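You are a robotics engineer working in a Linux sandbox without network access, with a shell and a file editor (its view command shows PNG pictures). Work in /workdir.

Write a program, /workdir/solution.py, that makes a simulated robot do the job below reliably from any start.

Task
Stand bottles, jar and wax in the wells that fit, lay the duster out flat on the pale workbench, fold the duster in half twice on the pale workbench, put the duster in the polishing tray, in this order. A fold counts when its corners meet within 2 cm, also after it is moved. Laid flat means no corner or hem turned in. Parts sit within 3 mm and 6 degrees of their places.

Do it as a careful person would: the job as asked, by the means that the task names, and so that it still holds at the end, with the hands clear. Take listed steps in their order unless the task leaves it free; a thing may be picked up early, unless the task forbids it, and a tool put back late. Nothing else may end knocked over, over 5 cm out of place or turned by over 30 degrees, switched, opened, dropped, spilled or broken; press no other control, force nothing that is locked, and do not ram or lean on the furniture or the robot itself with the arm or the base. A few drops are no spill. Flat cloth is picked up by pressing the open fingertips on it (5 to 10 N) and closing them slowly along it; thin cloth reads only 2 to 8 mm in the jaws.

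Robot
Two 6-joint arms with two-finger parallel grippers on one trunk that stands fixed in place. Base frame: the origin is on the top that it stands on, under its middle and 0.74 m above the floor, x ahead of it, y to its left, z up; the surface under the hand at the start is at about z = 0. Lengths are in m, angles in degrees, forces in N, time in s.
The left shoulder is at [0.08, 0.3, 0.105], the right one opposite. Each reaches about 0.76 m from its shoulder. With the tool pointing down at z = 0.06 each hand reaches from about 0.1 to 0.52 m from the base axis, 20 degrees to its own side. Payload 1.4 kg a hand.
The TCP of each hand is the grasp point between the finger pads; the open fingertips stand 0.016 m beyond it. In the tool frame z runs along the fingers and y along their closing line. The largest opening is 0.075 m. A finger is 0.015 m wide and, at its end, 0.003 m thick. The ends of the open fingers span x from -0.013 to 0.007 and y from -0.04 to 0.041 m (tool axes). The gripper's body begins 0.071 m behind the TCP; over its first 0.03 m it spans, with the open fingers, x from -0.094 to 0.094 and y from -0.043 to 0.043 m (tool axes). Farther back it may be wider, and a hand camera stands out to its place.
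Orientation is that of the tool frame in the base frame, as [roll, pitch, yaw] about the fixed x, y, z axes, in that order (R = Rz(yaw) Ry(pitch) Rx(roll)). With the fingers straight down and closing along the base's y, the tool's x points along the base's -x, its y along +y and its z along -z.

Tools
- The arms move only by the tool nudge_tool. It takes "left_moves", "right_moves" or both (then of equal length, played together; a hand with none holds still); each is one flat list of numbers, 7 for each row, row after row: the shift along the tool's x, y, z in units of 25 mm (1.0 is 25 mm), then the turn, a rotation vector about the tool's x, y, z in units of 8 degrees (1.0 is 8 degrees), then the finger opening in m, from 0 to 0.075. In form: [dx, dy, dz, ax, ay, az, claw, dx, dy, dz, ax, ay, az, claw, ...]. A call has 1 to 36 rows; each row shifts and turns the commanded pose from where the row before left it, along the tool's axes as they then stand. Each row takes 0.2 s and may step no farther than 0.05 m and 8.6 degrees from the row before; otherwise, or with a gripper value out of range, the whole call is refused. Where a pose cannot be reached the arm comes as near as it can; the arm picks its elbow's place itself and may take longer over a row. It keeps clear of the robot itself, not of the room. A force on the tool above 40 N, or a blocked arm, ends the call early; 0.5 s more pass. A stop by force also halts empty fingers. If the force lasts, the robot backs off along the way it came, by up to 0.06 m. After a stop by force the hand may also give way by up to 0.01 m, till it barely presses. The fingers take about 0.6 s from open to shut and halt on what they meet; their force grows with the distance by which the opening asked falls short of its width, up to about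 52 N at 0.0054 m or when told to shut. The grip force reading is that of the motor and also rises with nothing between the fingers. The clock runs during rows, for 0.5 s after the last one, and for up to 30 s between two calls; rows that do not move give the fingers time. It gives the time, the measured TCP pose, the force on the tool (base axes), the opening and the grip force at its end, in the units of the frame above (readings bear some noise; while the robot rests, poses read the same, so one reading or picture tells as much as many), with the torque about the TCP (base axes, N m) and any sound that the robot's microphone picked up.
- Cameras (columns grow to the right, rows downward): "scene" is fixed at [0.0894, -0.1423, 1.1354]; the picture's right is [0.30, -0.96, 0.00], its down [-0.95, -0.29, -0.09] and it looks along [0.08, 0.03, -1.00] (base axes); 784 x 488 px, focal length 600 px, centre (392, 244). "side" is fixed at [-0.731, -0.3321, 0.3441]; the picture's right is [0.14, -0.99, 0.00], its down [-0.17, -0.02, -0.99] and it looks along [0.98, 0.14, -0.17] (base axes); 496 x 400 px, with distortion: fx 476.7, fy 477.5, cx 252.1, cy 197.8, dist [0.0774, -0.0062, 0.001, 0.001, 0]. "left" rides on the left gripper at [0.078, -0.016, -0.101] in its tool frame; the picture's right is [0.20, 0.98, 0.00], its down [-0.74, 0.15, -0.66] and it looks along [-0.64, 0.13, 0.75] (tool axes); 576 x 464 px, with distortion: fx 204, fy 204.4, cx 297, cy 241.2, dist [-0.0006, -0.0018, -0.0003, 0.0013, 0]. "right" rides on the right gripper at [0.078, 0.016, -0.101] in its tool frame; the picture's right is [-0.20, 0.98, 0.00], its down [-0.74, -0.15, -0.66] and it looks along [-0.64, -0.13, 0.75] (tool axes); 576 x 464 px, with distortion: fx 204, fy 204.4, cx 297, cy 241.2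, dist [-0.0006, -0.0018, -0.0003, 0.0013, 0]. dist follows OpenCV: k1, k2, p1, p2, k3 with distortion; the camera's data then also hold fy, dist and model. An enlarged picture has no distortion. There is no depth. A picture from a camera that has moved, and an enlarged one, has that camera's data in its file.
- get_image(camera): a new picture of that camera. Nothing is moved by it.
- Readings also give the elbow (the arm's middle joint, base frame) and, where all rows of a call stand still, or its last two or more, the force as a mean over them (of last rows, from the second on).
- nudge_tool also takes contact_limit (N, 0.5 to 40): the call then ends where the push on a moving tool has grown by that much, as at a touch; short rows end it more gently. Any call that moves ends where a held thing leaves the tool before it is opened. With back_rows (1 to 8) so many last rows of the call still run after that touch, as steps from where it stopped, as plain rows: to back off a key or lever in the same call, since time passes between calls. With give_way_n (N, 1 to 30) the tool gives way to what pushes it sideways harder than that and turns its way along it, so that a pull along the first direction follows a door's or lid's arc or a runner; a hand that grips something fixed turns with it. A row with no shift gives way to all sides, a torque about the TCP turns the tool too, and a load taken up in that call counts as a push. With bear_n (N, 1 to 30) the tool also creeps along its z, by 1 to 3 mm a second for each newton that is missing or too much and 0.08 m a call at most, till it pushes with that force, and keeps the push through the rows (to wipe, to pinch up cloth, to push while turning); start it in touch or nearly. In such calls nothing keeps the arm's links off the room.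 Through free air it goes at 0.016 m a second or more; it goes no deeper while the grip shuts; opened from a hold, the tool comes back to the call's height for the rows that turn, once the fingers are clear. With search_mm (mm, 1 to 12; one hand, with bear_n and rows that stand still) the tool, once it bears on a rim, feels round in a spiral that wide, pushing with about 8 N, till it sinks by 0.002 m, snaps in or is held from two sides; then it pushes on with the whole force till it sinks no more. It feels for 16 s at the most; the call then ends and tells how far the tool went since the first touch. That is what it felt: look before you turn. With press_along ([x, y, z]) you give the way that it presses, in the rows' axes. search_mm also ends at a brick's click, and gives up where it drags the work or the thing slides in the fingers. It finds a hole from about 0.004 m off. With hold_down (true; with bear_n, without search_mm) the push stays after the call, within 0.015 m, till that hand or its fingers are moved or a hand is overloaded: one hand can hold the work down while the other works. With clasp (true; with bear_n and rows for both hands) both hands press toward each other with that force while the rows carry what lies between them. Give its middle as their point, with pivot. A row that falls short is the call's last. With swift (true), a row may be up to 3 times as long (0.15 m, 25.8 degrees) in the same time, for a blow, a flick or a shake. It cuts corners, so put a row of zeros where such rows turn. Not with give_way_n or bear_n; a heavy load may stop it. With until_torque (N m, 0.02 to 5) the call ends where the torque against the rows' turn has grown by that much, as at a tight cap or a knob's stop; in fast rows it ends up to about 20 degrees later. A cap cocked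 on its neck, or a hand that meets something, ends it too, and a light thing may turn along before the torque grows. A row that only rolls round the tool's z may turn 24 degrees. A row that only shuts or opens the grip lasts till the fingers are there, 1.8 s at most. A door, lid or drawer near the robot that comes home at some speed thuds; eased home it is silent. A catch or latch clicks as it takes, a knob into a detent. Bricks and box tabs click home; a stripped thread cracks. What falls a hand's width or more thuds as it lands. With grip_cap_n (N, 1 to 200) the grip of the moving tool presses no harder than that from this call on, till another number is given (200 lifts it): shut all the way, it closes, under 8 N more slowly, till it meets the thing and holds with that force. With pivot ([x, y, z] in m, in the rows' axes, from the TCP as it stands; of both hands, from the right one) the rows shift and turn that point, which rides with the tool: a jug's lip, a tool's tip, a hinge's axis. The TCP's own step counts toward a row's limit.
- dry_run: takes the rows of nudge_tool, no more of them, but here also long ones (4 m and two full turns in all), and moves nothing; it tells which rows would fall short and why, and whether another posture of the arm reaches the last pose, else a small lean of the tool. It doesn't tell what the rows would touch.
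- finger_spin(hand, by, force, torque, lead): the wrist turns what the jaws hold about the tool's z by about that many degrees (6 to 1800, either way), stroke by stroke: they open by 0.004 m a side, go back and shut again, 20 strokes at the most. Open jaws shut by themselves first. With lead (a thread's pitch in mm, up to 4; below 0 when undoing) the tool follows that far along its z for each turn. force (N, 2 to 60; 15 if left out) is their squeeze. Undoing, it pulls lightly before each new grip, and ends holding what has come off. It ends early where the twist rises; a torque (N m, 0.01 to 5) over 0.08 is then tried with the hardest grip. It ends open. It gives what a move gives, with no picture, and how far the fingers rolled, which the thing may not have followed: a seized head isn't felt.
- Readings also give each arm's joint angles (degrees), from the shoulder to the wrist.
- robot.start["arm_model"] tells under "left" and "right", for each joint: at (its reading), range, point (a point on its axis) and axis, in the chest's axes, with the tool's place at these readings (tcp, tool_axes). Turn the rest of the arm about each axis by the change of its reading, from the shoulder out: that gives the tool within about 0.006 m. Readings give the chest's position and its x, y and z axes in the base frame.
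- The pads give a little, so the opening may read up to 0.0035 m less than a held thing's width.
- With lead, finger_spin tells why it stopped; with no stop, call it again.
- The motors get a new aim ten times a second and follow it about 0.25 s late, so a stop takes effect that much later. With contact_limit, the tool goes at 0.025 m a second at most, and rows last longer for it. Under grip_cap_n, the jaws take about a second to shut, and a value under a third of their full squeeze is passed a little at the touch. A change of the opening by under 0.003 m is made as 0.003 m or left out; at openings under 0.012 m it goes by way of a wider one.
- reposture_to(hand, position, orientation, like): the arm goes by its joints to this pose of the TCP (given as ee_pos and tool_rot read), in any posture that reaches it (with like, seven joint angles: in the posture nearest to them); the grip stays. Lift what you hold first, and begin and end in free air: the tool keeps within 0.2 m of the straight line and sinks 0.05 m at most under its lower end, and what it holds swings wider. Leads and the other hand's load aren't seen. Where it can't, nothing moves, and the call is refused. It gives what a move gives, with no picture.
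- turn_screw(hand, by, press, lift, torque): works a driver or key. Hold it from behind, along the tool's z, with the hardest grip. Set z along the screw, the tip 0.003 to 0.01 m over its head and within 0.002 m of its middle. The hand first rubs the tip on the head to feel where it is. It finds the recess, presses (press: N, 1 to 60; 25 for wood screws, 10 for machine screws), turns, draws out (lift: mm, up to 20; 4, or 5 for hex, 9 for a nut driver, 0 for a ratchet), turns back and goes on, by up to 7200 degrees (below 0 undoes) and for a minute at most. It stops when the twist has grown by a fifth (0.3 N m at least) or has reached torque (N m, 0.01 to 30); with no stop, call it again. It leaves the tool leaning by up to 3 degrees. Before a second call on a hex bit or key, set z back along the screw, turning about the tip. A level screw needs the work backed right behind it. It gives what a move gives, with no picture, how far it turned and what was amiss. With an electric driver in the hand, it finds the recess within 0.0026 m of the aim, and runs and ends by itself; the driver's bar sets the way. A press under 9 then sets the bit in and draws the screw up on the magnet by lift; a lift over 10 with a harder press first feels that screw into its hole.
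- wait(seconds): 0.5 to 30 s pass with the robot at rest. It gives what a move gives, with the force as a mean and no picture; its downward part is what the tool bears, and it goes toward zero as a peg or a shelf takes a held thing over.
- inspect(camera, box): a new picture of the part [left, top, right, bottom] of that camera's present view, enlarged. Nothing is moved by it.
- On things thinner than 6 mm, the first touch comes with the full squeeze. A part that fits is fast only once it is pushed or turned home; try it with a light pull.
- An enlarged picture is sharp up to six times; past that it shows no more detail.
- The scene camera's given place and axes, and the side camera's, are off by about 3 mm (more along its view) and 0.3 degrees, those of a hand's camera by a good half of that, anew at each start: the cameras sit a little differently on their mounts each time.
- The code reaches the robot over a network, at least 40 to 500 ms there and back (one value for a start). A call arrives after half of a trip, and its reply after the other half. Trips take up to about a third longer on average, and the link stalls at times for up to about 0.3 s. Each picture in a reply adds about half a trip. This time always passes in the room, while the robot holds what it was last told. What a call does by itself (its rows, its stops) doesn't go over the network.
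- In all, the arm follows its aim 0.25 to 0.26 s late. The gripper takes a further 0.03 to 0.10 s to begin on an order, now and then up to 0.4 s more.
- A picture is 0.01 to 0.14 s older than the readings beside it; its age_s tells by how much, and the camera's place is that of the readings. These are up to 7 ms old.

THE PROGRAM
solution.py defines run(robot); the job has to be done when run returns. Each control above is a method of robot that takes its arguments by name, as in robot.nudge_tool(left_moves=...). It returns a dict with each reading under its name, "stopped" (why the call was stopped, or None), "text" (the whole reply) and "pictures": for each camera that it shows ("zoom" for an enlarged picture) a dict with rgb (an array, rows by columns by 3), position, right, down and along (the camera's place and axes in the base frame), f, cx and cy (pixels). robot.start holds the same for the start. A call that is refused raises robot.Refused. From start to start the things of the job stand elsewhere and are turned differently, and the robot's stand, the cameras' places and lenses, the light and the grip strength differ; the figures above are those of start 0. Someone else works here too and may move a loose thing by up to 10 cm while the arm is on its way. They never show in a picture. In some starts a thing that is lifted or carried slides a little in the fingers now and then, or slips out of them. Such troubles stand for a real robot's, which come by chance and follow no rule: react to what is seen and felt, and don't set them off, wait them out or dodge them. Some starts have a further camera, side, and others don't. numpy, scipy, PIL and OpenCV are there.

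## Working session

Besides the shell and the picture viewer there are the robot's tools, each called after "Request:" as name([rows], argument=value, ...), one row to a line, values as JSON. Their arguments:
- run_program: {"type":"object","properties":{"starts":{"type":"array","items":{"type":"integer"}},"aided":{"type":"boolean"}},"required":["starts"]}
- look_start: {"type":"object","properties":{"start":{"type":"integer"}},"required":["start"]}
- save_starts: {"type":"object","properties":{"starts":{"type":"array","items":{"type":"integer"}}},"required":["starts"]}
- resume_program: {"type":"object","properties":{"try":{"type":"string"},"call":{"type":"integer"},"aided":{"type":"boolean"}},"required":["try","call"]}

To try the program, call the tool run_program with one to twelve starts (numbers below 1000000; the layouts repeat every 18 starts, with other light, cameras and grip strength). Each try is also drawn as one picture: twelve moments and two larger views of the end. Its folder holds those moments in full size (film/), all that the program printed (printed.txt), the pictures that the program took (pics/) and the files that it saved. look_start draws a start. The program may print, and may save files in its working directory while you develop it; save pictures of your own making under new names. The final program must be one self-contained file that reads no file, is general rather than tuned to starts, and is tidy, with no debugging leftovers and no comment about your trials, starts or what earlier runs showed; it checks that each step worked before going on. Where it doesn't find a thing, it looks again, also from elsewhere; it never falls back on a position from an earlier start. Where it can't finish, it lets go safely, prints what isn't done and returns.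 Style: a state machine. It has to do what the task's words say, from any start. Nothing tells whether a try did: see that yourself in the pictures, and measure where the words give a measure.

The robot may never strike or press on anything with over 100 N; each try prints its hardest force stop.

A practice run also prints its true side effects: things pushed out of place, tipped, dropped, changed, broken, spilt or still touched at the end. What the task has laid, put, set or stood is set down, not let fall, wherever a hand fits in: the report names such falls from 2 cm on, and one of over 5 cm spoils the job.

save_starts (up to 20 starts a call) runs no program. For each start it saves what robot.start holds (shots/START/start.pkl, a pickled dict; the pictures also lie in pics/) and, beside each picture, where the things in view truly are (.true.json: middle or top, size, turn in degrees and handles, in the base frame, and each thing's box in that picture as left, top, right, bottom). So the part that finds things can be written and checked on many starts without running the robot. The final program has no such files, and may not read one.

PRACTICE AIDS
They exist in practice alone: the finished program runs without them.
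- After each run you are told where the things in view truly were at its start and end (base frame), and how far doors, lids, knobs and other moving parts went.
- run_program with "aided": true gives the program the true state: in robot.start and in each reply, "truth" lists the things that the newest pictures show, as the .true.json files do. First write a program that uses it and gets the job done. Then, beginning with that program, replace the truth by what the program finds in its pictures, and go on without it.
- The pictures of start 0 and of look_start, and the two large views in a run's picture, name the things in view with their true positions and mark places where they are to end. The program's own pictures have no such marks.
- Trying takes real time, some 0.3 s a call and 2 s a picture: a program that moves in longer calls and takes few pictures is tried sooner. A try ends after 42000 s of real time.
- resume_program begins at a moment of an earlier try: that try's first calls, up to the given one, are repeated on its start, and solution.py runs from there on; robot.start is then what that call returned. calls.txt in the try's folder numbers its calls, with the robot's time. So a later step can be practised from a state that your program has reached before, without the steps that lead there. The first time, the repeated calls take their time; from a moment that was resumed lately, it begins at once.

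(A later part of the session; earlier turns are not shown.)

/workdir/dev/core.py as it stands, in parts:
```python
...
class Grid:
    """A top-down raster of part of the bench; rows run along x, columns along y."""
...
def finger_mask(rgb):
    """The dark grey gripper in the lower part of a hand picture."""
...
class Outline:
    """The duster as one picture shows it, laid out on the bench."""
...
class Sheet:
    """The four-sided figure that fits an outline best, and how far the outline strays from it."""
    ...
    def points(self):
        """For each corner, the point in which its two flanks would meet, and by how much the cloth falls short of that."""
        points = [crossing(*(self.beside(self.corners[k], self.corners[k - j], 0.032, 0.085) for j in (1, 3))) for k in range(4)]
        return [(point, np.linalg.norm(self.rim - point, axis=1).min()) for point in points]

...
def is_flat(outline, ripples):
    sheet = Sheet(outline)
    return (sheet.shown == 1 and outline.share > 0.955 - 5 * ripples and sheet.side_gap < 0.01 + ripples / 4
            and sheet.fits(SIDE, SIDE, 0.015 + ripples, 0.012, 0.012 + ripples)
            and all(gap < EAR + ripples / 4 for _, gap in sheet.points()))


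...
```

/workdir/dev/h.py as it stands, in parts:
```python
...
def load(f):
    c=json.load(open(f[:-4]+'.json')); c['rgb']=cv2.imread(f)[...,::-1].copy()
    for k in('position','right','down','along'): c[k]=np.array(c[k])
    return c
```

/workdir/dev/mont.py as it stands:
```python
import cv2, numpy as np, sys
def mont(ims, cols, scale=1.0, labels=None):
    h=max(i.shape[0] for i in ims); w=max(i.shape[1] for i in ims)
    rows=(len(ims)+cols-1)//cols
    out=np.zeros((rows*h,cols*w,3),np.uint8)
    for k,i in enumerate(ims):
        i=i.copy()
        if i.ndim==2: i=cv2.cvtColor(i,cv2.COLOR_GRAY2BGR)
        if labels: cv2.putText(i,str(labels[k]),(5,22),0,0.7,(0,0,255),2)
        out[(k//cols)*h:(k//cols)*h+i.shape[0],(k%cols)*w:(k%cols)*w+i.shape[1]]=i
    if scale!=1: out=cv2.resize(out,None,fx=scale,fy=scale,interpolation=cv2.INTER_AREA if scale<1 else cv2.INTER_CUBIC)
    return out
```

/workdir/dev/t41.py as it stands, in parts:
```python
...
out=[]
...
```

Request:
run_program(starts=[90,91,92,93,94,95,96,97,98,99,100,101], aided=false)

```text
start 90: the program ran to its end; ended at 3483 s after 1628 calls; force stops 0; side effects: none; picture: runs/154_start90/film.png
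truly, at the start (base frame, m): polishing tray middle [0.227, -0.056, 0.014], turned 86.0 degrees; shellac bottle middle [0.216, 0.0, 0.054], turned 86.0 degrees; oil bottle middle [0.318, -0.113, 0.046], turned 86.0 degrees; pumice jar middle [0.315, -0.017, 0.034], turned 86.0 degrees; wax stick middle [0.219, -0.101, 0.044], turned 86.0 degrees; duster middle [0.281, -0.543, 0.02], its own corners [[0.243, -0.427, 0.001], [0.34, -0.489, 0.001], [0.264, -0.643, 0.001], [0.31, -0.592, 0.065]], 23% lying open; pale workbench top [0.34, -0.345, 0.0], turned 90.0 degrees; polishing tray top [0.263, -0.059, 0.006], turned 86.0 degrees
truly, at the end (base frame, m): polishing tray middle [0.271, 0.288, 0.014], turned 93.0 degrees; shellac bottle middle [0.158, 0.197, 0.054], turned 92.0 degrees; oil bottle middle [0.156, 0.252, 0.046], turned 118.0 degrees; pumice jar middle [0.153, 0.312, 0.034], turned 27.0 degrees; wax stick middle [0.15, 0.371, 0.044], turned 87.0 degrees; duster middle [0.337, -0.02, 0.002], its own corners [[0.19, -0.196, 0.001], [0.508, -0.191, 0.013], [0.511, 0.158, 0.003], [0.173, 0.139, 0.017]], 98% lying open; pale workbench top [0.34, -0.345, 0.0], turned 90.0 degrees; polishing tray top [0.307, 0.29, 0.006], turned 93.0 degrees; yellow plug middle [0.115, -0.753, 0.007], turned -90.0 degrees; yellow plug middle [0.115, -0.807, 0.007], turned -90.0 degrees; yellow lead middle [0.024, -0.78, 0.003]
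spread_duster: a pinch took no cloth
spread_duster: a pinch took no cloth
spread_duster: a pinch took no cloth
spread_duster: a pinch took no cloth
spread_duster: a pinch took no cloth
Not finished: the duster is not laid flat, folded or put away

start 91: the program ran to its end; ended at 3327 s after 1378 calls; force stops 0; side effects: none; picture: runs/154_start91/film.png
truly, at the start (base frame, m): polishing tray middle [0.242, -0.007, 0.014], turned -164.0 degrees; shellac bottle middle [0.193, -0.037, 0.054], turned -164.0 degrees; oil bottle middle [0.263, 0.098, 0.046], turned -164.0 degrees; pumice jar middle [0.175, 0.061, 0.034], turned -164.0 degrees; wax stick middle [0.286, 0.0, 0.044], turned -164.0 degrees; duster middle [0.223, 0.576, 0.02], its own corners [[0.174, 0.469, 0.001], [0.145, 0.593, 0.001], [0.358, 0.639, 0.002], [0.277, 0.607, 0.062]], 25% lying open; pale workbench top [0.06, 0.345, 0.0], turned -90.0 degrees; polishing tray top [0.232, 0.027, 0.006], turned -164.0 degrees
truly, at the end (base frame, m): polishing tray middle [0.236, -0.005, 0.014], turned -165.0 degrees; shellac bottle middle [0.347, -0.097, 0.054], turned -178.0 degrees; oil bottle middle [0.295, -0.11, 0.046], turned 169.0 degrees; pumice jar middle [0.237, -0.125, 0.034], turned -159.0 degrees; wax stick middle [0.18, -0.141, 0.044], turned -158.0 degrees; duster middle [0.237, 0.034, 0.009], its own corners [[0.333, -0.035, 0.012], [0.327, -0.04, 0.008], [0.325, -0.037, 0.007], [0.329, -0.028, 0.019]], 26% lying open; pale workbench top [0.06, 0.345, 0.0], turned -90.0 degrees; polishing tray top [0.227, 0.03, 0.006], turned -165.0 degrees
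spread_duster: a pinch took no cloth
spread_duster: a pinch took no cloth
spread_duster: a pinch took no cloth
spread_duster: a pinch took no cloth

start 92: the program ran to its end; ended at 1102 s after 506 calls; force stops 0; side effects: none; picture: runs/154_start92/film.png
truly, at the start (base frame, m): polishing tray middle [0.345, 0.061, 0.014], turned 158.0 degrees; shellac bottle middle [0.289, 0.067, 0.054], turned 158.0 degrees; oil bottle middle [0.427, 0.131, 0.046], turned 158.0 degrees; pumice jar middle [0.335, 0.157, 0.034], turned 158.0 degrees; wax stick middle [0.385, 0.04, 0.044], turned 158.0 degrees; duster middle [0.304, 0.62, 0.022], its own corners [[0.247, 0.5, 0.001], [0.229, 0.632, 0.001], [0.359, 0.69, 0.001], [0.407, 0.646, 0.056]], 25% lying open; pale workbench top [0.16, 0.345, 0.0], turned -90.0 degrees; polishing tray top [0.359, 0.095, 0.006], turned 158.0 degrees
truly, at the end (base frame, m): polishing tray middle [0.347, 0.064, 0.014], turned 160.0 degrees; shellac bottle middle [0.388, -0.076, 0.054], turned 149.0 degrees; oil bottle middle [0.336, -0.057, 0.046], turned 155.0 degrees; pumice jar middle [0.279, -0.037, 0.034], turned 161.0 degrees; wax stick middle [0.223, -0.017, 0.044], turned 171.0 degrees; duster middle [0.355, 0.094, 0.009], its own corners [[0.311, 0.202, 0.008], [0.312, 0.202, 0.007], [0.312, 0.203, 0.016], [0.307, 0.203, 0.013]], 26% lying open; pale workbench top [0.16, 0.345, 0.0], turned -90.0 degrees; polishing tray top [0.359, 0.097, 0.006], turned 160.0 degrees
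stand_containers: the shellac bottle did not go into its well

start 93: the program ran to its end; ended at 932 s after 531 calls; force stops 0; side effects: none; picture: runs/154_start93/film.png
truly, at the start (base frame, m): polishing tray middle [0.312, 0.009, 0.014], turned 23.0 degrees; shellac bottle middle [0.357, 0.044, 0.054], turned 23.0 degrees; oil bottle middle [0.304, -0.098, 0.046], turned 23.0 degrees; pumice jar middle [0.387, -0.052, 0.034], turned 23.0 degrees; wax stick middle [0.269, -0.004, 0.044], turned 23.0 degrees; duster middle [0.266, 0.511, 0.023], its own corners [[0.227, 0.405, 0.001], [0.202, 0.536, 0.005], [0.335, 0.567, 0.001], [0.239, 0.576, 0.019]], 19% lying open; pale workbench top [0.21, 0.295, 0.0], turned -90.0 degrees; polishing tray top [0.326, -0.024, 0.006], turned 23.0 degrees; yellow plug middle [0.435, 0.703, 0.007], turned 90.0 degrees
truly, at the end (base frame, m): polishing tray middle [0.309, 0.009, 0.014], turned 22.0 degrees; shellac bottle middle [0.186, 0.085, 0.054], turned 7.0 degrees; oil bottle middle [0.237, 0.105, 0.046], turned 72.0 degrees; pumice jar middle [0.293, 0.128, 0.034], turned 24.0 degrees; wax stick middle [0.347, 0.15, 0.044], turned 24.0 degrees; duster middle [0.332, -0.023, 0.009], its own corners [[0.439, -0.08, 0.007], [0.438, -0.08, 0.008], [0.436, -0.076, 0.009], [0.435, -0.07, 0.01]], 27% lying open; pale workbench top [0.21, 0.295, 0.0], turned -90.0 degrees; polishing tray top [0.322, -0.025, 0.006], turned 22.0 degrees

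start 94: the program ran to its end; ended at 2439 s after 1030 calls; force stops 0; side effects: none; picture: runs/154_start94/film.png
truly, at the start (base frame, m): polishing tray middle [0.382, 0.024, 0.014], turned -172.0 degrees; shellac bottle middle [0.33, 0.001, 0.054], turned -172.0 degrees; oil bottle middle [0.417, 0.125, 0.046], turned -172.0 degrees; pumice jar middle [0.325, 0.101, 0.034], turned -172.0 degrees; wax stick middle [0.427, 0.025, 0.044], turned -172.0 degrees; duster middle [0.226, 0.581, 0.02], its own corners [[0.245, 0.476, 0.001], [0.156, 0.554, 0.001], [0.193, 0.681, 0.023], [0.217, 0.659, 0.017]], 20% lying open; pale workbench top [0.16, 0.345, 0.0], turned -90.0 degrees; polishing tray top [0.376, 0.059, 0.006], turned -172.0 degrees
truly, at the end (base frame, m): polishing tray middle [0.38, 0.022, 0.014], turned -173.0 degrees; shellac bottle middle [0.48, -0.083, 0.054], turned -168.0 degrees; oil bottle middle [0.426, -0.09, 0.046], turned 148.0 degrees; pumice jar middle [0.366, -0.098, 0.034], turned 180.0 degrees; wax stick middle [0.308, -0.106, 0.044], turned 176.0 degrees; duster middle [0.386, 0.059, 0.009], its own corners [[0.467, -0.029, 0.01], [0.472, -0.024, 0.011], [0.471, -0.017, 0.007], [0.471, -0.018, 0.008]], 26% lying open; pale workbench top [0.16, 0.345, 0.0], turned -90.0 degrees; polishing tray top [0.376, 0.058, 0.006], turned -173.0 degrees
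spread_duster: a pinch took no cloth
spread_duster: a pinch took no cloth
spread_duster: the fingers met something on their way down
spread_duster: the fingers met something on their way down
spread_duster: the fingers met something on their way down
spread_duster: the fingers met something on their way down
fold_once: a pinch took no cloth
fold_again: the corner's two layers did not stand up
fold_again: the corner's two layers did not stand up

start 95: the program ran to its end; ended at 3839 s after 1959 calls; force stops 0; side effects: pk cloth on the floor; picture: runs/154_start95/film.png
truly, at the start (base frame, m): polishing tray middle [0.342, -0.052, 0.014], turned 177.0 degrees; shellac bottle middle [0.287, -0.064, 0.054], turned 177.0 degrees; oil bottle middle [0.397, 0.041, 0.046], turned 177.0 degrees; pumice jar middle [0.301, 0.035, 0.034], turned 177.0 degrees; wax stick middle [0.387, -0.059, 0.044], turned 177.0 degrees; duster middle [0.132, 0.553, 0.02], its own corners [[0.182, 0.432, 0.001], [0.074, 0.513, 0.001], [0.16, 0.686, 0.022], [0.083, 0.605, 0.042]], 22% lying open; pale workbench top [0.11, 0.295, 0.0], turned -90.0 degrees; polishing tray top [0.344, -0.016, 0.006], turned 177.0 degrees; yellow plug middle [0.335, 0.703, 0.007], turned 90.0 degrees
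truly, at the end (base frame, m): polishing tray middle [0.28, -0.293, 0.014], turned 90.0 degrees; shellac bottle middle [0.164, -0.378, 0.054], turned 87.0 degrees; oil bottle middle [0.163, -0.324, 0.046], turned 69.0 degrees; pumice jar middle [0.163, -0.264, 0.034], turned 86.0 degrees; wax stick middle [0.163, -0.206, 0.044], turned 55.0 degrees; duster middle [0.547, 0.042, -0.731], its own corners [[0.572, 0.256, -0.739], [0.582, 0.094, -0.739], [0.585, -0.188, -0.739], [0.433, -0.038, -0.739]], 40% lying open; pale workbench top [0.11, 0.295, 0.0], turned -90.0 degrees; polishing tray top [0.316, -0.293, 0.006], turned 90.0 degrees
stand_containers: the pumice jar slid in the fingers
spread_duster: a pinch took no cloth
spread_duster: the duster is not to be seen
spread_duster: the duster is not to be seen
spread_duster: the duster is not to be seen
spread_duster: the duster is not to be seen
spread_duster: the duster is not to be seen
spread_duster: the duster is not to be seen
spread_duster: the duster is not to be seen
spread_duster: the duster is not to be seen
spread_duster: the duster is not to be seen
spread_duster: the duster is not to be seen
spread_duster: the duster is not to be seen
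spread_duster: the duster is not to be seen
spread_duster: the duster is not to be seen
spread_duster: the duster is not to be seen
spread_duster: the duster is not to be seen
spread_duster: the duster is not to be seen
spread_duster: the duster is not to be seen
spread_duster: the duster is not to be seen
spread_duster: the duster is not to be seen
spread_duster: the duster is not to be seen
spread_duster: the duster is not to be seen
spread_duster: the duster is not to be seen
spread_duster: the duster is not to be seen
spread_duster: the duster is not to be seen
spread_duster: the duster is not to be seen
spread_duster: the duster is not to be seen
spread_duster: the duster is not to be seen
spread_duster: the duster is not to be seen
spread_duster: the duster is not to be seen
spread_duster: the duster is not to be seen
spread_duster: the duster is not to be seen
Not finished: the duster is not laid flat, folded or put away

start 96: the program ran to its end; ended at 831 s after 480 calls; force stops 0; side effects: none; picture: runs/154_start96/film.png
truly, at the start (base frame, m): polishing tray middle [0.365, -0.103, 0.014], turned 77.0 degrees; shellac bottle middle [0.363, -0.046, 0.054], turned 77.0 degrees; oil bottle middle [0.446, -0.173, 0.046], turned 77.0 degrees; pumice jar middle [0.458, -0.078, 0.034], turned 77.0 degrees; wax stick middle [0.35, -0.145, 0.044], turned 77.0 degrees; duster middle [0.23, 0.628, 0.024], its own corners [[0.275, 0.529, 0.001], [0.164, 0.594, 0.005], [0.222, 0.714, 0.027], [0.201, 0.671, 0.034]], 19% lying open; pale workbench top [0.16, 0.345, 0.0], turned -90.0 degrees; polishing tray top [0.4, -0.111, 0.006], turned 77.0 degrees
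truly, at the end (base frame, m): polishing tray middle [0.368, -0.112, 0.014], turned 79.0 degrees; shellac bottle middle [0.237, -0.173, 0.054], turned 71.0 degrees; oil bottle middle [0.248, -0.119, 0.046], turned 117.0 degrees; pumice jar middle [0.259, -0.06, 0.034], turned 73.0 degrees; wax stick middle [0.271, -0.002, 0.044], turned 80.0 degrees; duster middle [0.405, -0.118, 0.009], its own corners [[0.506, -0.06, 0.01], [0.51, -0.057, 0.012], [0.509, -0.058, 0.016], [0.504, -0.063, 0.007]], 26% lying open; pale workbench top [0.16, 0.345, 0.0], turned -90.0 degrees; polishing tray top [0.404, -0.119, 0.006], turned 79.0 degrees

start 97: the program ran to its end; ended at 2236 s after 982 calls; force stops 0; side effects: none; picture: runs/154_start97/film.png
truly, at the start (base frame, m): polishing tray middle [0.379, -0.026, 0.014], turned -93.0 degrees; shellac bottle middle [0.391, -0.082, 0.054], turned -93.0 degrees; oil bottle middle [0.287, 0.028, 0.046], turned -93.0 degrees; pumice jar middle [0.292, -0.067, 0.034], turned -93.0 degrees; wax stick middle [0.386, 0.019, 0.044], turned -93.0 degrees; duster middle [0.313, 0.556, 0.023], its own corners [[0.363, 0.456, 0.001], [0.258, 0.538, 0.006], [0.25, 0.647, 0.049], [0.256, 0.535, 0.06]], 19% lying open; pale workbench top [0.21, 0.295, 0.0], turned -90.0 degrees; polishing tray top [0.343, -0.024, 0.006], turned -93.0 degrees; yellow plug middle [0.435, 0.703, 0.007], turned 90.0 degrees
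truly, at the end (base frame, m): polishing tray middle [0.372, -0.025, 0.014], turned -93.0 degrees; shellac bottle middle [0.494, 0.055, 0.054], turned -79.0 degrees; oil bottle middle [0.491, 0.0, 0.046], turned -100.0 degrees; pumice jar middle [0.487, -0.06, 0.034], turned -88.0 degrees; wax stick middle [0.484, -0.119, 0.044], turned -84.0 degrees; duster middle [0.341, -0.009, 0.009], its own corners [[0.435, 0.061, 0.008], [0.432, 0.067, 0.007], [0.427, 0.062, 0.016], [0.435, 0.061, 0.007]], 26% lying open; pale workbench top [0.21, 0.295, 0.0], turned -90.0 degrees; polishing tray top [0.336, -0.023, 0.006], turned -93.0 degrees
stand_containers: the oil bottle slid in the fingers
stand_containers: the oil bottle slid in the fingers

start 98: the program ran to its end; ended at 4696 s after 2105 calls; force stops 0; side effects: none; picture: runs/154_start98/film.png
truly, at the start (base frame, m): polishing tray middle [0.322, 0.097, 0.014], turned -117.0 degrees; shellac bottle middle [0.311, 0.041, 0.054], turned -117.0 degrees; oil bottle middle [0.259, 0.184, 0.046], turned -117.0 degrees; pumice jar middle [0.226, 0.095, 0.034], turned -117.0 degrees; wax stick middle [0.347, 0.135, 0.044], turned -117.0 degrees; duster middle [0.328, 0.651, 0.022], its own corners [[0.31, 0.525, 0.001], [0.247, 0.637, 0.001], [0.338, 0.711, 0.001], [0.434, 0.707, 0.001]], 26% lying open; pale workbench top [0.16, 0.345, 0.0], turned -90.0 degrees; polishing tray top [0.29, 0.113, 0.006], turned -117.0 degrees
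truly, at the end (base frame, m): polishing tray middle [0.321, 0.097, 0.014], turned -116.0 degrees; shellac bottle middle [0.464, 0.121, 0.054], turned -118.0 degrees; oil bottle middle [0.439, 0.072, 0.046], turned -168.0 degrees; pumice jar middle [0.412, 0.018, 0.034], turned -116.0 degrees; wax stick middle [0.386, -0.035, 0.044], turned -132.0 degrees; duster middle [0.298, 0.117, 0.009], its own corners [[0.414, 0.137, 0.007], [0.408, 0.141, 0.01], [0.414, 0.137, 0.009], [0.417, 0.139, 0.008]], 26% lying open; pale workbench top [0.16, 0.345, 0.0], turned -90.0 degrees; polishing tray top [0.289, 0.113, 0.006], turned -116.0 degrees
stow_duster: the fingers did not get the fold
fetch_duster: the right arm met something on its way
spread_duster: the arms would meet
spread_duster: a pinch took no cloth
fetch_duster: a pinch took no cloth

start 99: the program ran to its end; ended at 3226 s after 1426 calls; force stops 0; side effects: none; picture: runs/154_start99/film.png
truly, at the start (base frame, m): polishing tray middle [0.243, -0.012, 0.014], turned 29.0 degrees; shellac bottle middle [0.284, 0.028, 0.054], turned 29.0 degrees; oil bottle middle [0.244, -0.119, 0.046], turned 29.0 degrees; pumice jar middle [0.323, -0.065, 0.034], turned 29.0 degrees; wax stick middle [0.201, -0.029, 0.044], turned 29.0 degrees; duster middle [0.294, 0.571, 0.017], its own corners [[0.241, 0.458, 0.001], [0.215, 0.587, 0.001], [0.411, 0.645, 0.001], [0.406, 0.59, 0.001]], 27% lying open; polishing tray top [0.26, -0.043, 0.006], turned 29.0 degrees
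truly, at the end (base frame, m): polishing tray middle [0.291, -0.29, 0.014], turned 90.0 degrees; shellac bottle middle [0.173, -0.374, 0.054], turned 58.0 degrees; oil bottle middle [0.173, -0.318, 0.046], turned 72.0 degrees; pumice jar middle [0.174, -0.258, 0.034], turned 78.0 degrees; wax stick middle [0.175, -0.199, 0.044], turned 100.0 degrees; duster middle [0.362, 0.028, 0.001], its own corners [[0.535, -0.152, 0.002], [0.53, 0.196, 0.014], [0.187, 0.196, 0.007], [0.201, -0.131, 0.017]], 99% lying open; pale workbench top [0.16, 0.345, 0.0], turned -90.0 degrees; polishing tray top [0.327, -0.29, 0.006], turned 90.0 degrees
spread_duster: a pinch took no cloth
Not finished: the duster is not laid flat, folded or put away

start 100: the program ran to its end; ended at 3657 s after 1616 calls; force stops 0; side effects: none; picture: runs/154_start100/film.png
truly, at the start (base frame, m): polishing tray middle [0.34, -0.131, 0.014], turned -15.0 degrees; shellac bottle middle [0.397, -0.131, 0.054], turned -15.0 degrees; oil bottle middle [0.267, -0.209, 0.046], turned -15.0 degrees; pumice jar middle [0.361, -0.225, 0.034], turned -15.0 degrees; wax stick middle [0.298, -0.114, 0.044], turned -15.0 degrees; duster middle [0.305, 0.626, 0.022], its own corners [[0.29, 0.507, 0.001], [0.225, 0.631, 0.001], [0.325, 0.679, 0.001], [0.389, 0.606, 0.001]], 23% lying open; pale workbench top [0.16, 0.345, 0.0], turned -90.0 degrees; polishing tray top [0.331, -0.166, 0.006], turned -15.0 degrees
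truly, at the end (base frame, m): polishing tray middle [0.288, -0.316, 0.014], turned -84.0 degrees; shellac bottle middle [0.396, -0.219, 0.054], turned -64.0 degrees; oil bottle middle [0.401, -0.274, 0.046], turned -97.0 degrees; pumice jar middle [0.407, -0.334, 0.034], turned -59.0 degrees; wax stick middle [0.413, -0.393, 0.044], turned -70.0 degrees; duster middle [0.291, 0.023, 0.002], its own corners [[0.412, 0.243, 0.001], [0.494, -0.096, 0.011], [0.176, -0.19, 0.002], [0.119, 0.118, 0.001]], 95% lying open; pale workbench top [0.16, 0.345, 0.0], turned -90.0 degrees; polishing tray top [0.252, -0.319, 0.006], turned -84.0 degrees
spread_duster: a pinch took no cloth
spread_duster: a pinch took no cloth
spread_duster: a pinch took no cloth
spread_duster: a pinch took no cloth
spread_duster: a pinch took no cloth
spread_duster: a pinch took no cloth
spread_duster: a pinch took no cloth
Not finished: the duster is not laid flat, folded or put away

start 101: the program ran to its end; ended at 962 s after 479 calls; force stops 0; side effects: none; picture: runs/154_start101/film.png
truly, at the start (base frame, m): polishing tray middle [0.284, 0.064, 0.014], turned -107.0 degrees; shellac bottle middle [0.282, 0.007, 0.054], turned -107.0 degrees; oil bottle middle [0.208, 0.14, 0.046], turned -107.0 degrees; pumice jar middle [0.19, 0.046, 0.034], turned -107.0 degrees; wax stick middle [0.302, 0.106, 0.044], turned -107.0 degrees; duster middle [0.179, 0.561, 0.021], its own corners [[0.237, 0.445, 0.001], [0.134, 0.538, 0.001], [0.219, 0.629, 0.026], [0.163, 0.622, 0.055]], 21% lying open; pale workbench top [0.16, 0.295, 0.0], turned -90.0 degrees; polishing tray top [0.249, 0.075, 0.006], turned -107.0 degrees; yellow plug middle [0.385, 0.703, 0.007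], turned 90.0 degrees
truly, at the end (base frame, m): polishing tray middle [0.278, 0.067, 0.014], turned -107.0 degrees; shellac bottle middle [0.415, 0.113, 0.054], turned -101.0 degrees; oil bottle middle [0.397, 0.061, 0.046], turned -111.0 degrees; pumice jar middle [0.38, 0.002, 0.034], turned -102.0 degrees; wax stick middle [0.363, -0.054, 0.044], turned -121.0 degrees; duster middle [0.238, 0.082, 0.009], its own corners [[0.351, 0.121, 0.008], [0.351, 0.119, 0.008], [0.352, 0.12, 0.007], [0.343, 0.122, 0.015]], 26% lying open; pale workbench top [0.16, 0.295, 0.0], turned -90.0 degrees; polishing tray top [0.243, 0.077, 0.006], turned -107.0 degrees; yellow plug middle [0.385, 0.703, 0.007], turned 90.0 degrees
```

```bash
cd /workdir; for s in 90 95 99 100; do ls runs/154_start$s/pics/*.png | wc -l; done; ls runs/154_start99/pics | tail -4; dev/py dev/ul.py 154 99 0 9999 10
```

```text
145
536
166
139
971_zoom.json
971_zoom.png
995_zoom.json
995_zoom.png
255 255 0.21 [ 87 123 232 329] str 18 side 14 [27, 53, 4, 22] 
283 28 0.53 [119 283 355 357] str 33 side 19 [6, 23, 9, 5] 
307 24 0.80 [296 296 335 345] str 9 side 4 [13, 6, 2, 3] 
329 22 0.61 [191 231 342 356] str 139 side 139 [2, 1, 13, 10] 
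359 30 0.94 [340 345 350 352] str 14 side 4 [12, 1, 2, 24] 
375 16 0.95 [340 346 350 352] str 10 side 4 [6, 1, 3, 24] 
391 16 0.95 [340 346 350 352] str 10 side 4 [6, 1, 1, 24] 
406 15 0.96 [345 346 352 353] str 8 side 1 [7, 4, 3, 28] 
434 28 0.50 [187 201 340 353] str 17 side 3 [2, 2, 0, 38] 
465 31 0.93 [333 343 348 349] str 34 side 5 [3, 5, 2, 18] 
481 16 0.93 [334 343 348 349] str 23 side 4 [3, 5, 2, 19] 
495 14 0.96 [339 346 355 357] str 8 side 2 [1, 3, 4, 20] 
508 13 0.97 [342 347 354 355] str 7 side 3 [1, 8, 2, 17] 
534 26 0.50 [185 195 347 352] str 8 side 2 [6, 1, 2, 31] 
562 28 0.95 [341 347 350 352] str 12 side 2 [10, 4, 2, 24] 
578 16 0.95 [342 347 350 351] str 12 side 2 [10, 4, 2, 24] 
596 18 0.95 [341 347 350 352] str 12 side 2 [10, 4, 2, 24] 
608 12 0.97 [346 350 350 354] str 7 side 2 [7, 3, 1, 19] 
623 15 0.97 [346 350 350 354] str 8 side 2 [7, 3, 1, 19] 
636 13 0.97 [346 347 349 353] str 7 side 2 [6, 5, 1, 5] 
663 27 0.50 [180 197 348 352] str 6 side 3 [1, 3, 0, 29] 
692 29 0.96 [341 350 353 356] str 5 side 5 [6, 6, 3, 34] 
704 12 0.96 [345 351 353 354] str 9 side 4 [5, 4, 5, 32] 
729 25 0.53 [190 201 350 353] str 19 side 9 [3, 3, 14, 25] 
757 28 0.95 [343 351 351 356] str 10 side 2 [7, 4, 2, 39] 
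770 13 0.96 [350 352 353 355] str 7 side 2 [7, 4, 2, 39] 
795 25 0.59 [205 207 348 350] str 173 side 173 [0, 1, 0, 7] 
823 28 0.94 [320 353 353 354] str 14 side 4 [5, 7, 8, 22] 
839 16 0.94 [320 353 353 354] str 14 side 4 [5, 7, 8, 22] 
851 12 0.97 [341 351 352 353] str 8 side 2 [2, 5, 7, 11] 
869 18 0.97 [341 351 352 353] str 8 side 2 [2, 5, 7, 11] 
883 14 0.98 [348 349 351 355] str 9 side 2 [3, 11, 9, 10] 
898 15 0.98 [348 349 351 355] str 9 side 2 [4, 11, 9, 10] 
922 24 0.51 [187 192 351 353] str 16 side 2 [15, 4, 0, 30] 
945 23 0.49 [192 196 346 352] str 14 side 5 [11, 1, 2, 43] 
971 26 0.61 [166 298 329 361] str 17 side 9 [1, 4, 10, 3] 
995 24 0.87 [316 316 344 356] str 11 side 9 [4, 0, 7, 4] 
1003 8 0.86 [313 317 334 355] str 10 side 4 [3, 5, 7, 2] 
1011 8 0.87 [312 318 347 355] str 13 side 10 [3, 3, 7, 3] 
1032 21 0.58 [221 221 348 354] str 6 side 4 [5, 3, 0, 42] 
1058 26 0.96 [344 351 352 356] str 13 side 3 [12, 2, 1, 28] 
1072 14 0.97 [348 350 352 356] str 12 side 3 [13, 3, 2, 27] 
1091 19 0.97 [348 351 352 356] str 12 side 3 [13, 3, 1, 28] 
1114 23 0.49 [169 186 351 355] str 20 side 2 [1, 2, 1, 25] 
1144 30 0.94 [328 345 354 354] str 9 side 8 [7, 14, 4, 12] 
1159 15 0.95 [338 343 354 354] str 10 side 10 [5, 13, 4, 12] 
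1174 15 0.95 [338 342 354 354] str 10 side 10 [5, 13, 4, 13] 
1186 12 0.97 [342 349 353 355] str 12 side 12 [7, 8, 2, 9] 
1199 13 0.97 [342 347 353 355] str 11 side 11 [7, 9, 4, 9] 
1219 20 0.97 [342 347 353 355] str 11 side 11 [7, 8, 4, 9] 
1231 12 0.97 [338 353 353 355] str 12 side 11 [8, 9, 4, 3] 
1263 32 0.92 [331 337 338 352] str 13 side 10 [5, 15, 0, 2] 
1274 11 0.92 [331 337 338 352] str 13 side 10 [5, 14, 0, 2] 
1282 8 0.93 [325 343 347 350] str 9 side 6 [4, 11, 1, 1] 
1295 13 0.93 [325 343 347 350] str 9 side 6 [7, 10, 1, 1] 
1304 9 0.94 [326 347 348 352] str 8 side 6 [5, 8, 1, 1] 
1326 22 0.48 [172 188 346 354] str 11 side 2 [3, 7, 0, 31] 
1356 30 0.95 [345 351 353 354] str 6 side 2 [4, 5, 4, 39] 
1382 26 0.54 [184 187 351 352] str 169 side 169 [5, 1, 4, 9] 
1412 30 0.95 [342 351 354 354] str 17 side 2 [18, 1, 4, 40] 
1423 11 0.96 [348 350 353 355] str 15 side 1 [15, 1, 5, 39] 
1448 25 0.49 [191 192 347 352] str 6 side 2 [4, 7, 1, 44] 
1477 29 0.95 [343 344 354 354] str 15 side 12 [6, 9, 13, 24] 
1492 15 0.95 [342 349 354 354] str 15 side 3 [6, 9, 7, 29] 
```

View /workdir/view/m.png

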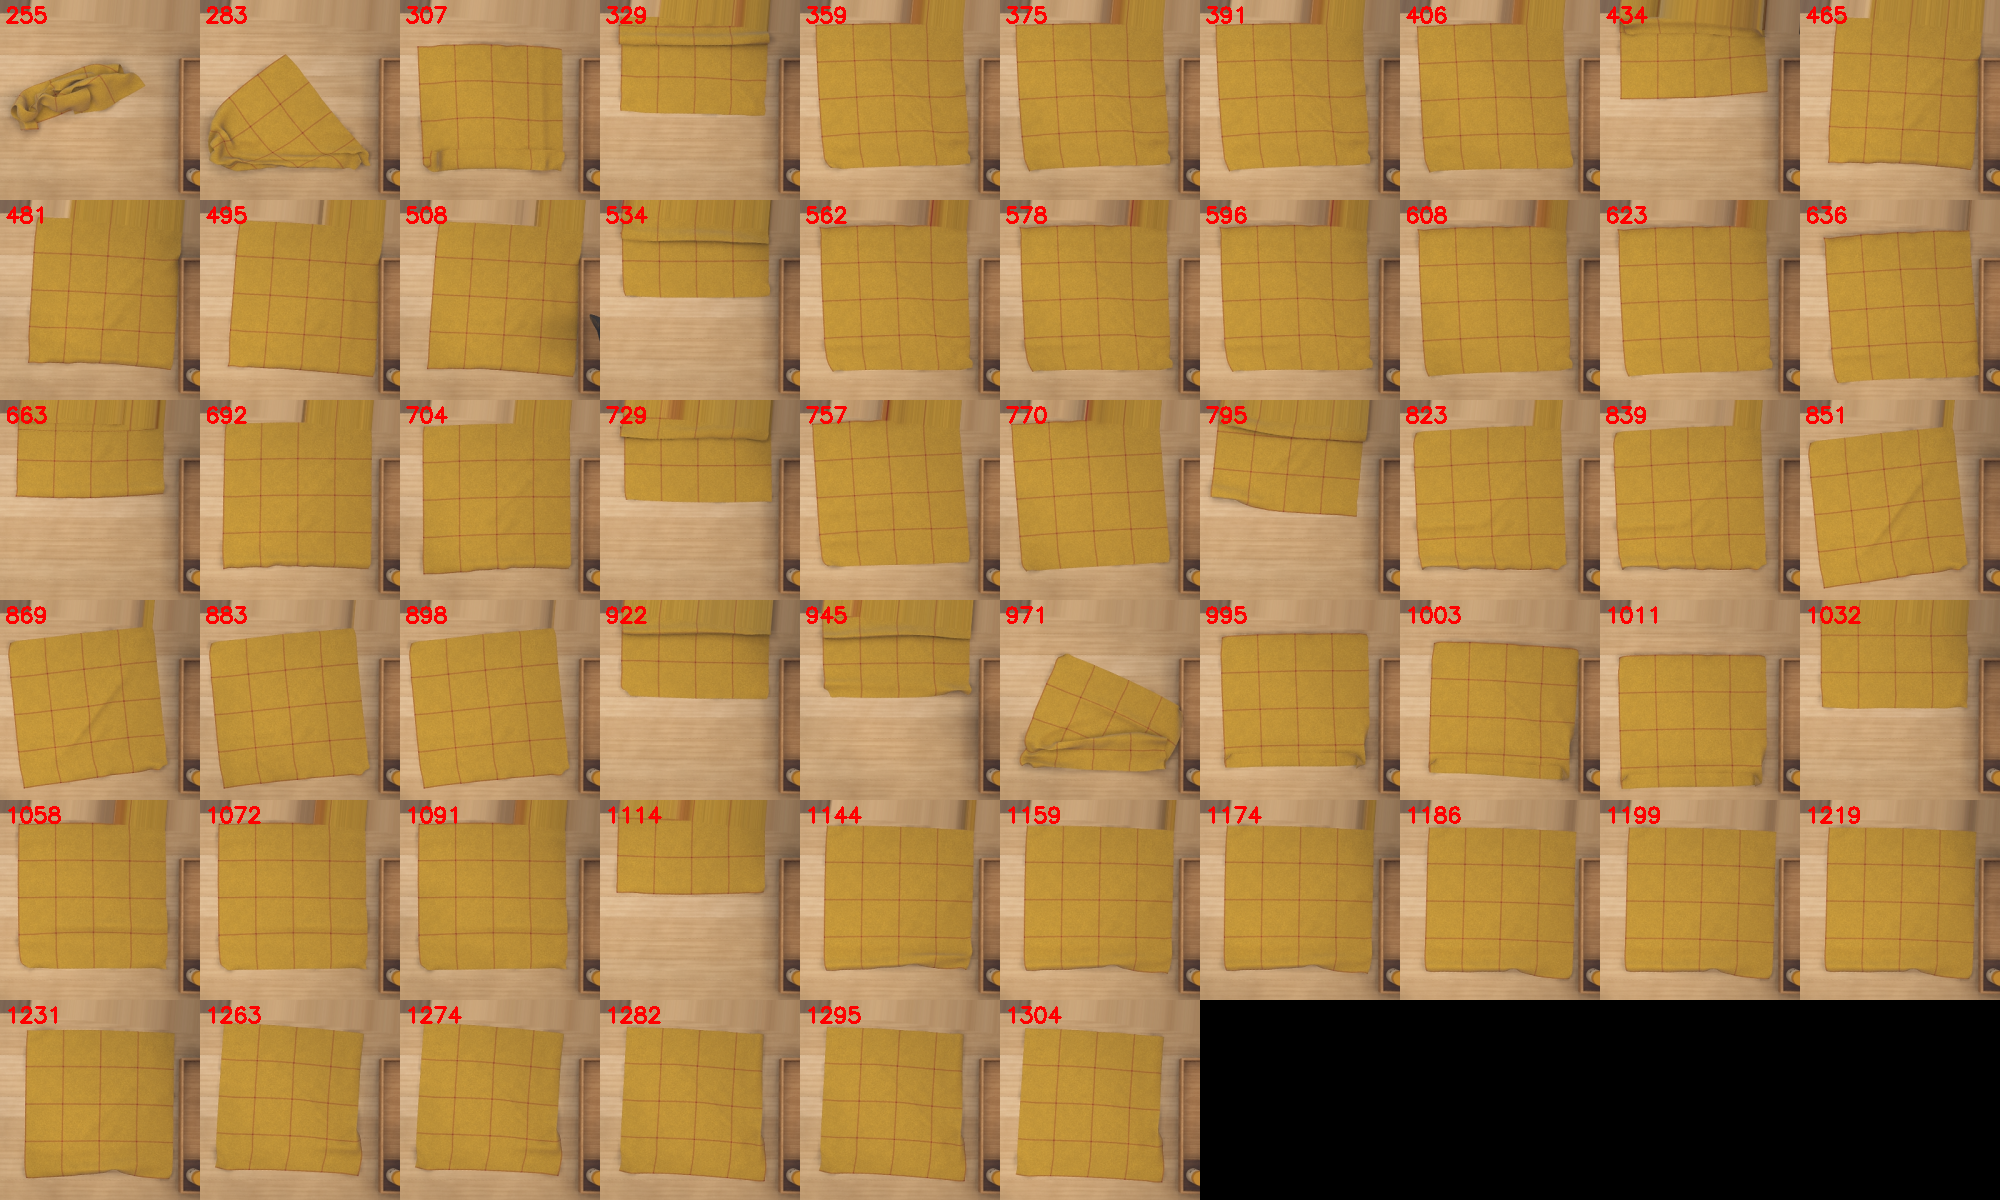

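```bash
cd /workdir && cat > dev/ul2.py <<'E'
"""all looks of an unaided run, scene and hand: RUN START"""
from h import *
from core import *
from mont import mont
run,s=sys.argv[1],int(sys.argv[2]); d=f'/workdir/runs/{run}_start{s}'; num=lambda f:int(os.path.basename(f).split('_')[0]); ims=[];labs=[];out=[];keep=[]
for f in sorted(glob.glob(d+'/pics/*.png'),key=num):
    n=num(f)
    if n<260 or n>int(sys.argv[3]): continue
    cam=load(f); hand=cam['position'][2]<0.8
    if hand and 'zoom' in f or not hand and 'zoom' not in f: continue
    g=Grid((0.07,-0.4),(0.62,0.42),0.0015)
    try: o=Outline(cam,g,np.ones(g.shape,bool),finger_mask(cam['rgb']) if hand else np.zeros(cam['rgb'].shape[:2],np.uint8)); S=Sheet(o)
    except Setback: continue
    P=sorted(S.points(),key=lambda p:(p[0][0]>S.middle[0],-p[0][1])); L=np.rint(1000*np.sort(S.lengths)).astype(int)
    t=f"{n}{'H'*int(hand)}:{o.share:.2f}"
    if o.share>0.93: t+=f" {L[0]}-{L[3]} s{1000*S.stray:.0f}/{1000*S.side_gap:.0f} c{max(int(1000*g) for _,g in P)} x{1000*o.rim[:,0].min():.0f}"+' part'*int(S.shown<1)+' FLAT'*int(is_flat(o,0))+' flat4'*int(is_flat(o,0.004))
    out.append(t)
    if not hand: ims.append(cv2.resize(o.rgb[::-1,::-1,::-1][:360,100:460],(130,130),interpolation=cv2.INTER_AREA)); labs.append(str(n))
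print('##',s,' | '.join(out)); cv2.imwrite(f'/workdir/view/u{s}.png',mont(ims[:66],11,1,labs[:66]))
E
(dev/py dev/ul2.py 154 90 9999 & dev/py dev/ul2.py 154 100 9999; wait; dev/py dev/ul2.py 154 95 1100 & dev/py dev/ul2.py 154 99 700; wait)
```

```text
## 100 277:0.56 | 300:0.88 | 310:0.87 | 321:0.89 | 344:0.64 | 370:0.95 334-355 s7/3 c7 x182 | 380:0.97 345-353 s7/3 c10 x168 | 390:0.97 345-353 s6/2 c8 x168 FLAT flat4 | 391:0.97 345-353 s6/2 c8 x168 FLAT flat4 | 411:0.50 | 424:0.46 | 453H:0.29 | 463:0.37 | 468:0.25 | 480:0.25 | 488:0.25 | 514:0.26 | 515:0.26 | 516:0.26 | 518:0.26 | 536:0.34 | 564:0.60 | 588:0.60 | 616:0.68 | 640:0.63 | 670:0.70 | 699:0.81 | 719:0.73 | 743:0.96 345-354 s12/2 c16 x182 | 753:0.97 345-354 s7/2 c8 x184 FLAT flat4 | 754:0.97 345-354 s7/2 c8 x184 FLAT flat4 | 772:0.50 | 783:0.46 | 815H:0.27 | 823:0.40 | 828:0.26 | 840:0.26 | 841:0.26 | 864:0.31 | 891:0.31 | 915:0.29 | 941:0.23 | 967:0.26 | 991:0.21 | 1018:0.40 | 1045:0.66 | 1070:0.81 | 1091:0.68 | 1118:0.87 | 1139:0.66 | 1160:0.68 | 1183:0.59 | 1210:0.61 | 1226:0.61 | 1248:0.58 | 1271:0.60 | 1299:0.68 | 1327:0.75 | 1349:0.59 | 1374:0.84 | 1395:0.82 | 1415:0.82 | 1437:0.64 | 1465:0.93 321-358 s24/6 c23 x136 | 1474:0.93 320-358 s25/6 c24 x136 | 1482:0.93 | 1490:0.93 | 1512:0.65 | 1540:0.93 | 1551:0.93 336-351 s23/10 c23 x178 | 1563:0.93 336-351 s23/11 c23 x178 | 1571:0.94 335-350 s22/10 c19 x168 | 1582:0.94 335-351 s22/9 c19 x168 | 1590:0.95 337-353 s22/11 c20 x160 | 1609:0.92 | 1621:0.92 | 1632:0.93 | 1640:0.94 334-351 s19/11 c22 x122 | 1649:0.95 335-352 s21/11 c24 x112 | 1669:0.92 | 1677:0.93 | 1686:0.93
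## 90 264:0.28 | 291:0.52 | 320:0.90 | 343:0.73 | 344:0.73 | 369:0.94 330-355 s15/3 c15 x174 | 378:0.95 334-355 s14/3 c12 x163 | 387:0.97 341-355 s13/2 c13 x160 | 395:0.98 348-356 s14/2 c16 x148 | 419:0.68 | 421:0.68 | 446:0.96 345-356 s18/3 c15 x181 | 457:0.96 345-356 s14/3 c12 x181 | 482:0.68 | 483:0.68 | 508:0.91 | 535:0.94 331-360 s33/5 c9 x174 | 549:0.94 333-360 s34/7 c7 x174 | 560:0.94 340-357 s42/11 c5 x169 | 568:0.94 340-357 s42/10 c5 x169 | 591:0.70 | 592:0.70 | 619:0.92 | 629:0.94 333-355 s11/5 c8 x168 | 637:0.97 346-356 s8/2 c7 x148 FLAT flat4 | 638:0.97 346-356 s7/2 c7 x148 FLAT flat4 | 656:0.49 | 667:0.44 | 701H:0.34 | 710:0.26 | 715:0.25 | 727:0.26 | 728:0.26 | 749:0.25 | 775:0.25 | 800:0.25 | 827:0.34 | 853:0.75 | 871:0.76 | 891:0.73 | 892:0.73 | 918:0.97 348-355 s10/2 c5 x184 FLAT flat4 | 919:0.97 347-354 s10/2 c5 x184 FLAT flat4 | 937:0.49 | 950:0.44 | 981H:0.28 | 992:0.24 | 997:0.26 | 1007:0.26 | 1008:0.26 | 1032:0.18 | 1057:0.23 | 1087:0.20 | 1110:0.26 | 1136:0.29 | 1160:0.33 | 1184:0.42 | 1208:0.69 | 1235:0.80 | 1259:0.68 | 1286:0.74 | 1308:0.68 | 1309:0.68 | 1334:0.92 | 1343:0.93 334-352 s22/7 c6 x166 | 1351:0.94 341-351 s28/6 c5 x156 | 1374:0.62 | 1375:0.62 | 1400:0.95 339-355 s17/2 c6 x168 | 1409:0.96 345-356 s17/2 c5 x156 | 1434:0.65 | 1436:0.65 | 1456:0.63 | 1476:0.62 | 1477:0.62 | 1505:0.95 345-354 s41/5 c3 x133 | 1529:0.94 338-355 s18/4 c6 x128 | 1539:0.95 344-354 s20/4 c4 x124 | 1559:0.59 | 1560:0.58 | 1587:0.92 | 1598:0.92 | 1609:0.91 | 1628:0.93 | 1640:0.93 | 1650:0.93 | 1672:0.67 | 1673:0.67 | 1698:0.96 342-356 s18/8 c6 x169
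## 99 283:0.53 | 307:0.80 | 329:0.61 | 332H:0.66 | 359:0.94 340-351 s14/3 c24 x181 part | 362H:0.93 | 375:0.95 340-352 s9/4 c24 x176 part | 378H:0.96 333-364 s104/12 c62 x196 part | 391:0.95 340-351 s10/4 c24 x176 part | 394H:0.91 | 406:0.96 345-353 s8/2 c28 x174 part | 410H:0.84 | 434:0.50 | 437H:0.49 | 465:0.93 333-349 s36/4 c17 x178 part | 468H:0.71 | 481:0.93 334-349 s36/5 c18 x180 part | 485H:0.79 | 495:0.96 340-358 s7/2 c20 x162 part | 498H:0.83 | 508:0.97 342-354 s7/3 c18 x162 part | 511H:0.90 | 534:0.50 | 537H:0.52 | 562:0.95 341-352 s13/2 c24 x175 part | 565H:0.66 | 578:0.95 341-352 s12/2 c24 x175 part | 581H:0.86 | 596:0.95 341-352 s12/2 c24 x175 part | 599H:0.95 344-363 s11/2 c91 x194 part | 608:0.97 346-353 s7/2 c19 x163 part | 611H:0.93 | 623:0.97 347-353 s7/2 c19 x163 part | 626H:0.81 | 636:0.97 346-353 s7/2 c8 x147 part | 639H:0.59 | 663:0.50 | 666H:0.56 | 692:0.96 341-357 s5/5 c34 x181 part | 695H:0.95 288-378 s66/13 c108 x200 part
## 95 296:0.22 | 324:0.52 | 347:0.88 | 359:0.88 | 371:0.88 | 395:0.46 | 431:0.97 347-354 s16/2 c6 x170 | 432:0.97 348-354 s18/2 c6 x170 | 457:0.51 | 491:0.93 332-354 s28/5 c8 x186 | 503:0.97 340-359 s25/8 c6 x166 | 511:0.97 347-353 s26/8 c7 x164 | 534:0.51 | 561:0.92 | 571:0.94 327-356 s14/8 c6 x181 | 582:0.96 337-354 s13/6 c7 x170 flat4 | 591:0.97 339-355 s9/8 c5 x162 flat4 | 615:0.50 | 640:0.94 331-355 s19/6 c9 x188 | 649:0.97 343-354 s19/3 c6 x172 | 659:0.98 351-353 s18/3 c4 x169 | 681:0.44 | 707:0.99 352-355 s19/2 c18 x134 | 719:0.99 352-354 s21/2 c20 x120 | 741:0.44 | 767:0.95 328-355 s21/5 c16 x190 | 779:0.94 323-356 s18/8 c18 x190 | 793:0.94 323-356 s18/8 c19 x190 | 803:0.98 346-357 s18/2 c16 x162 | 827:0.49 | 853:0.91 | 875:0.94 335-351 s19/4 c24 x175 | 885:0.96 342-350 s17/3 c23 x174 | 895:0.97 344-353 s16/3 c22 x170
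```

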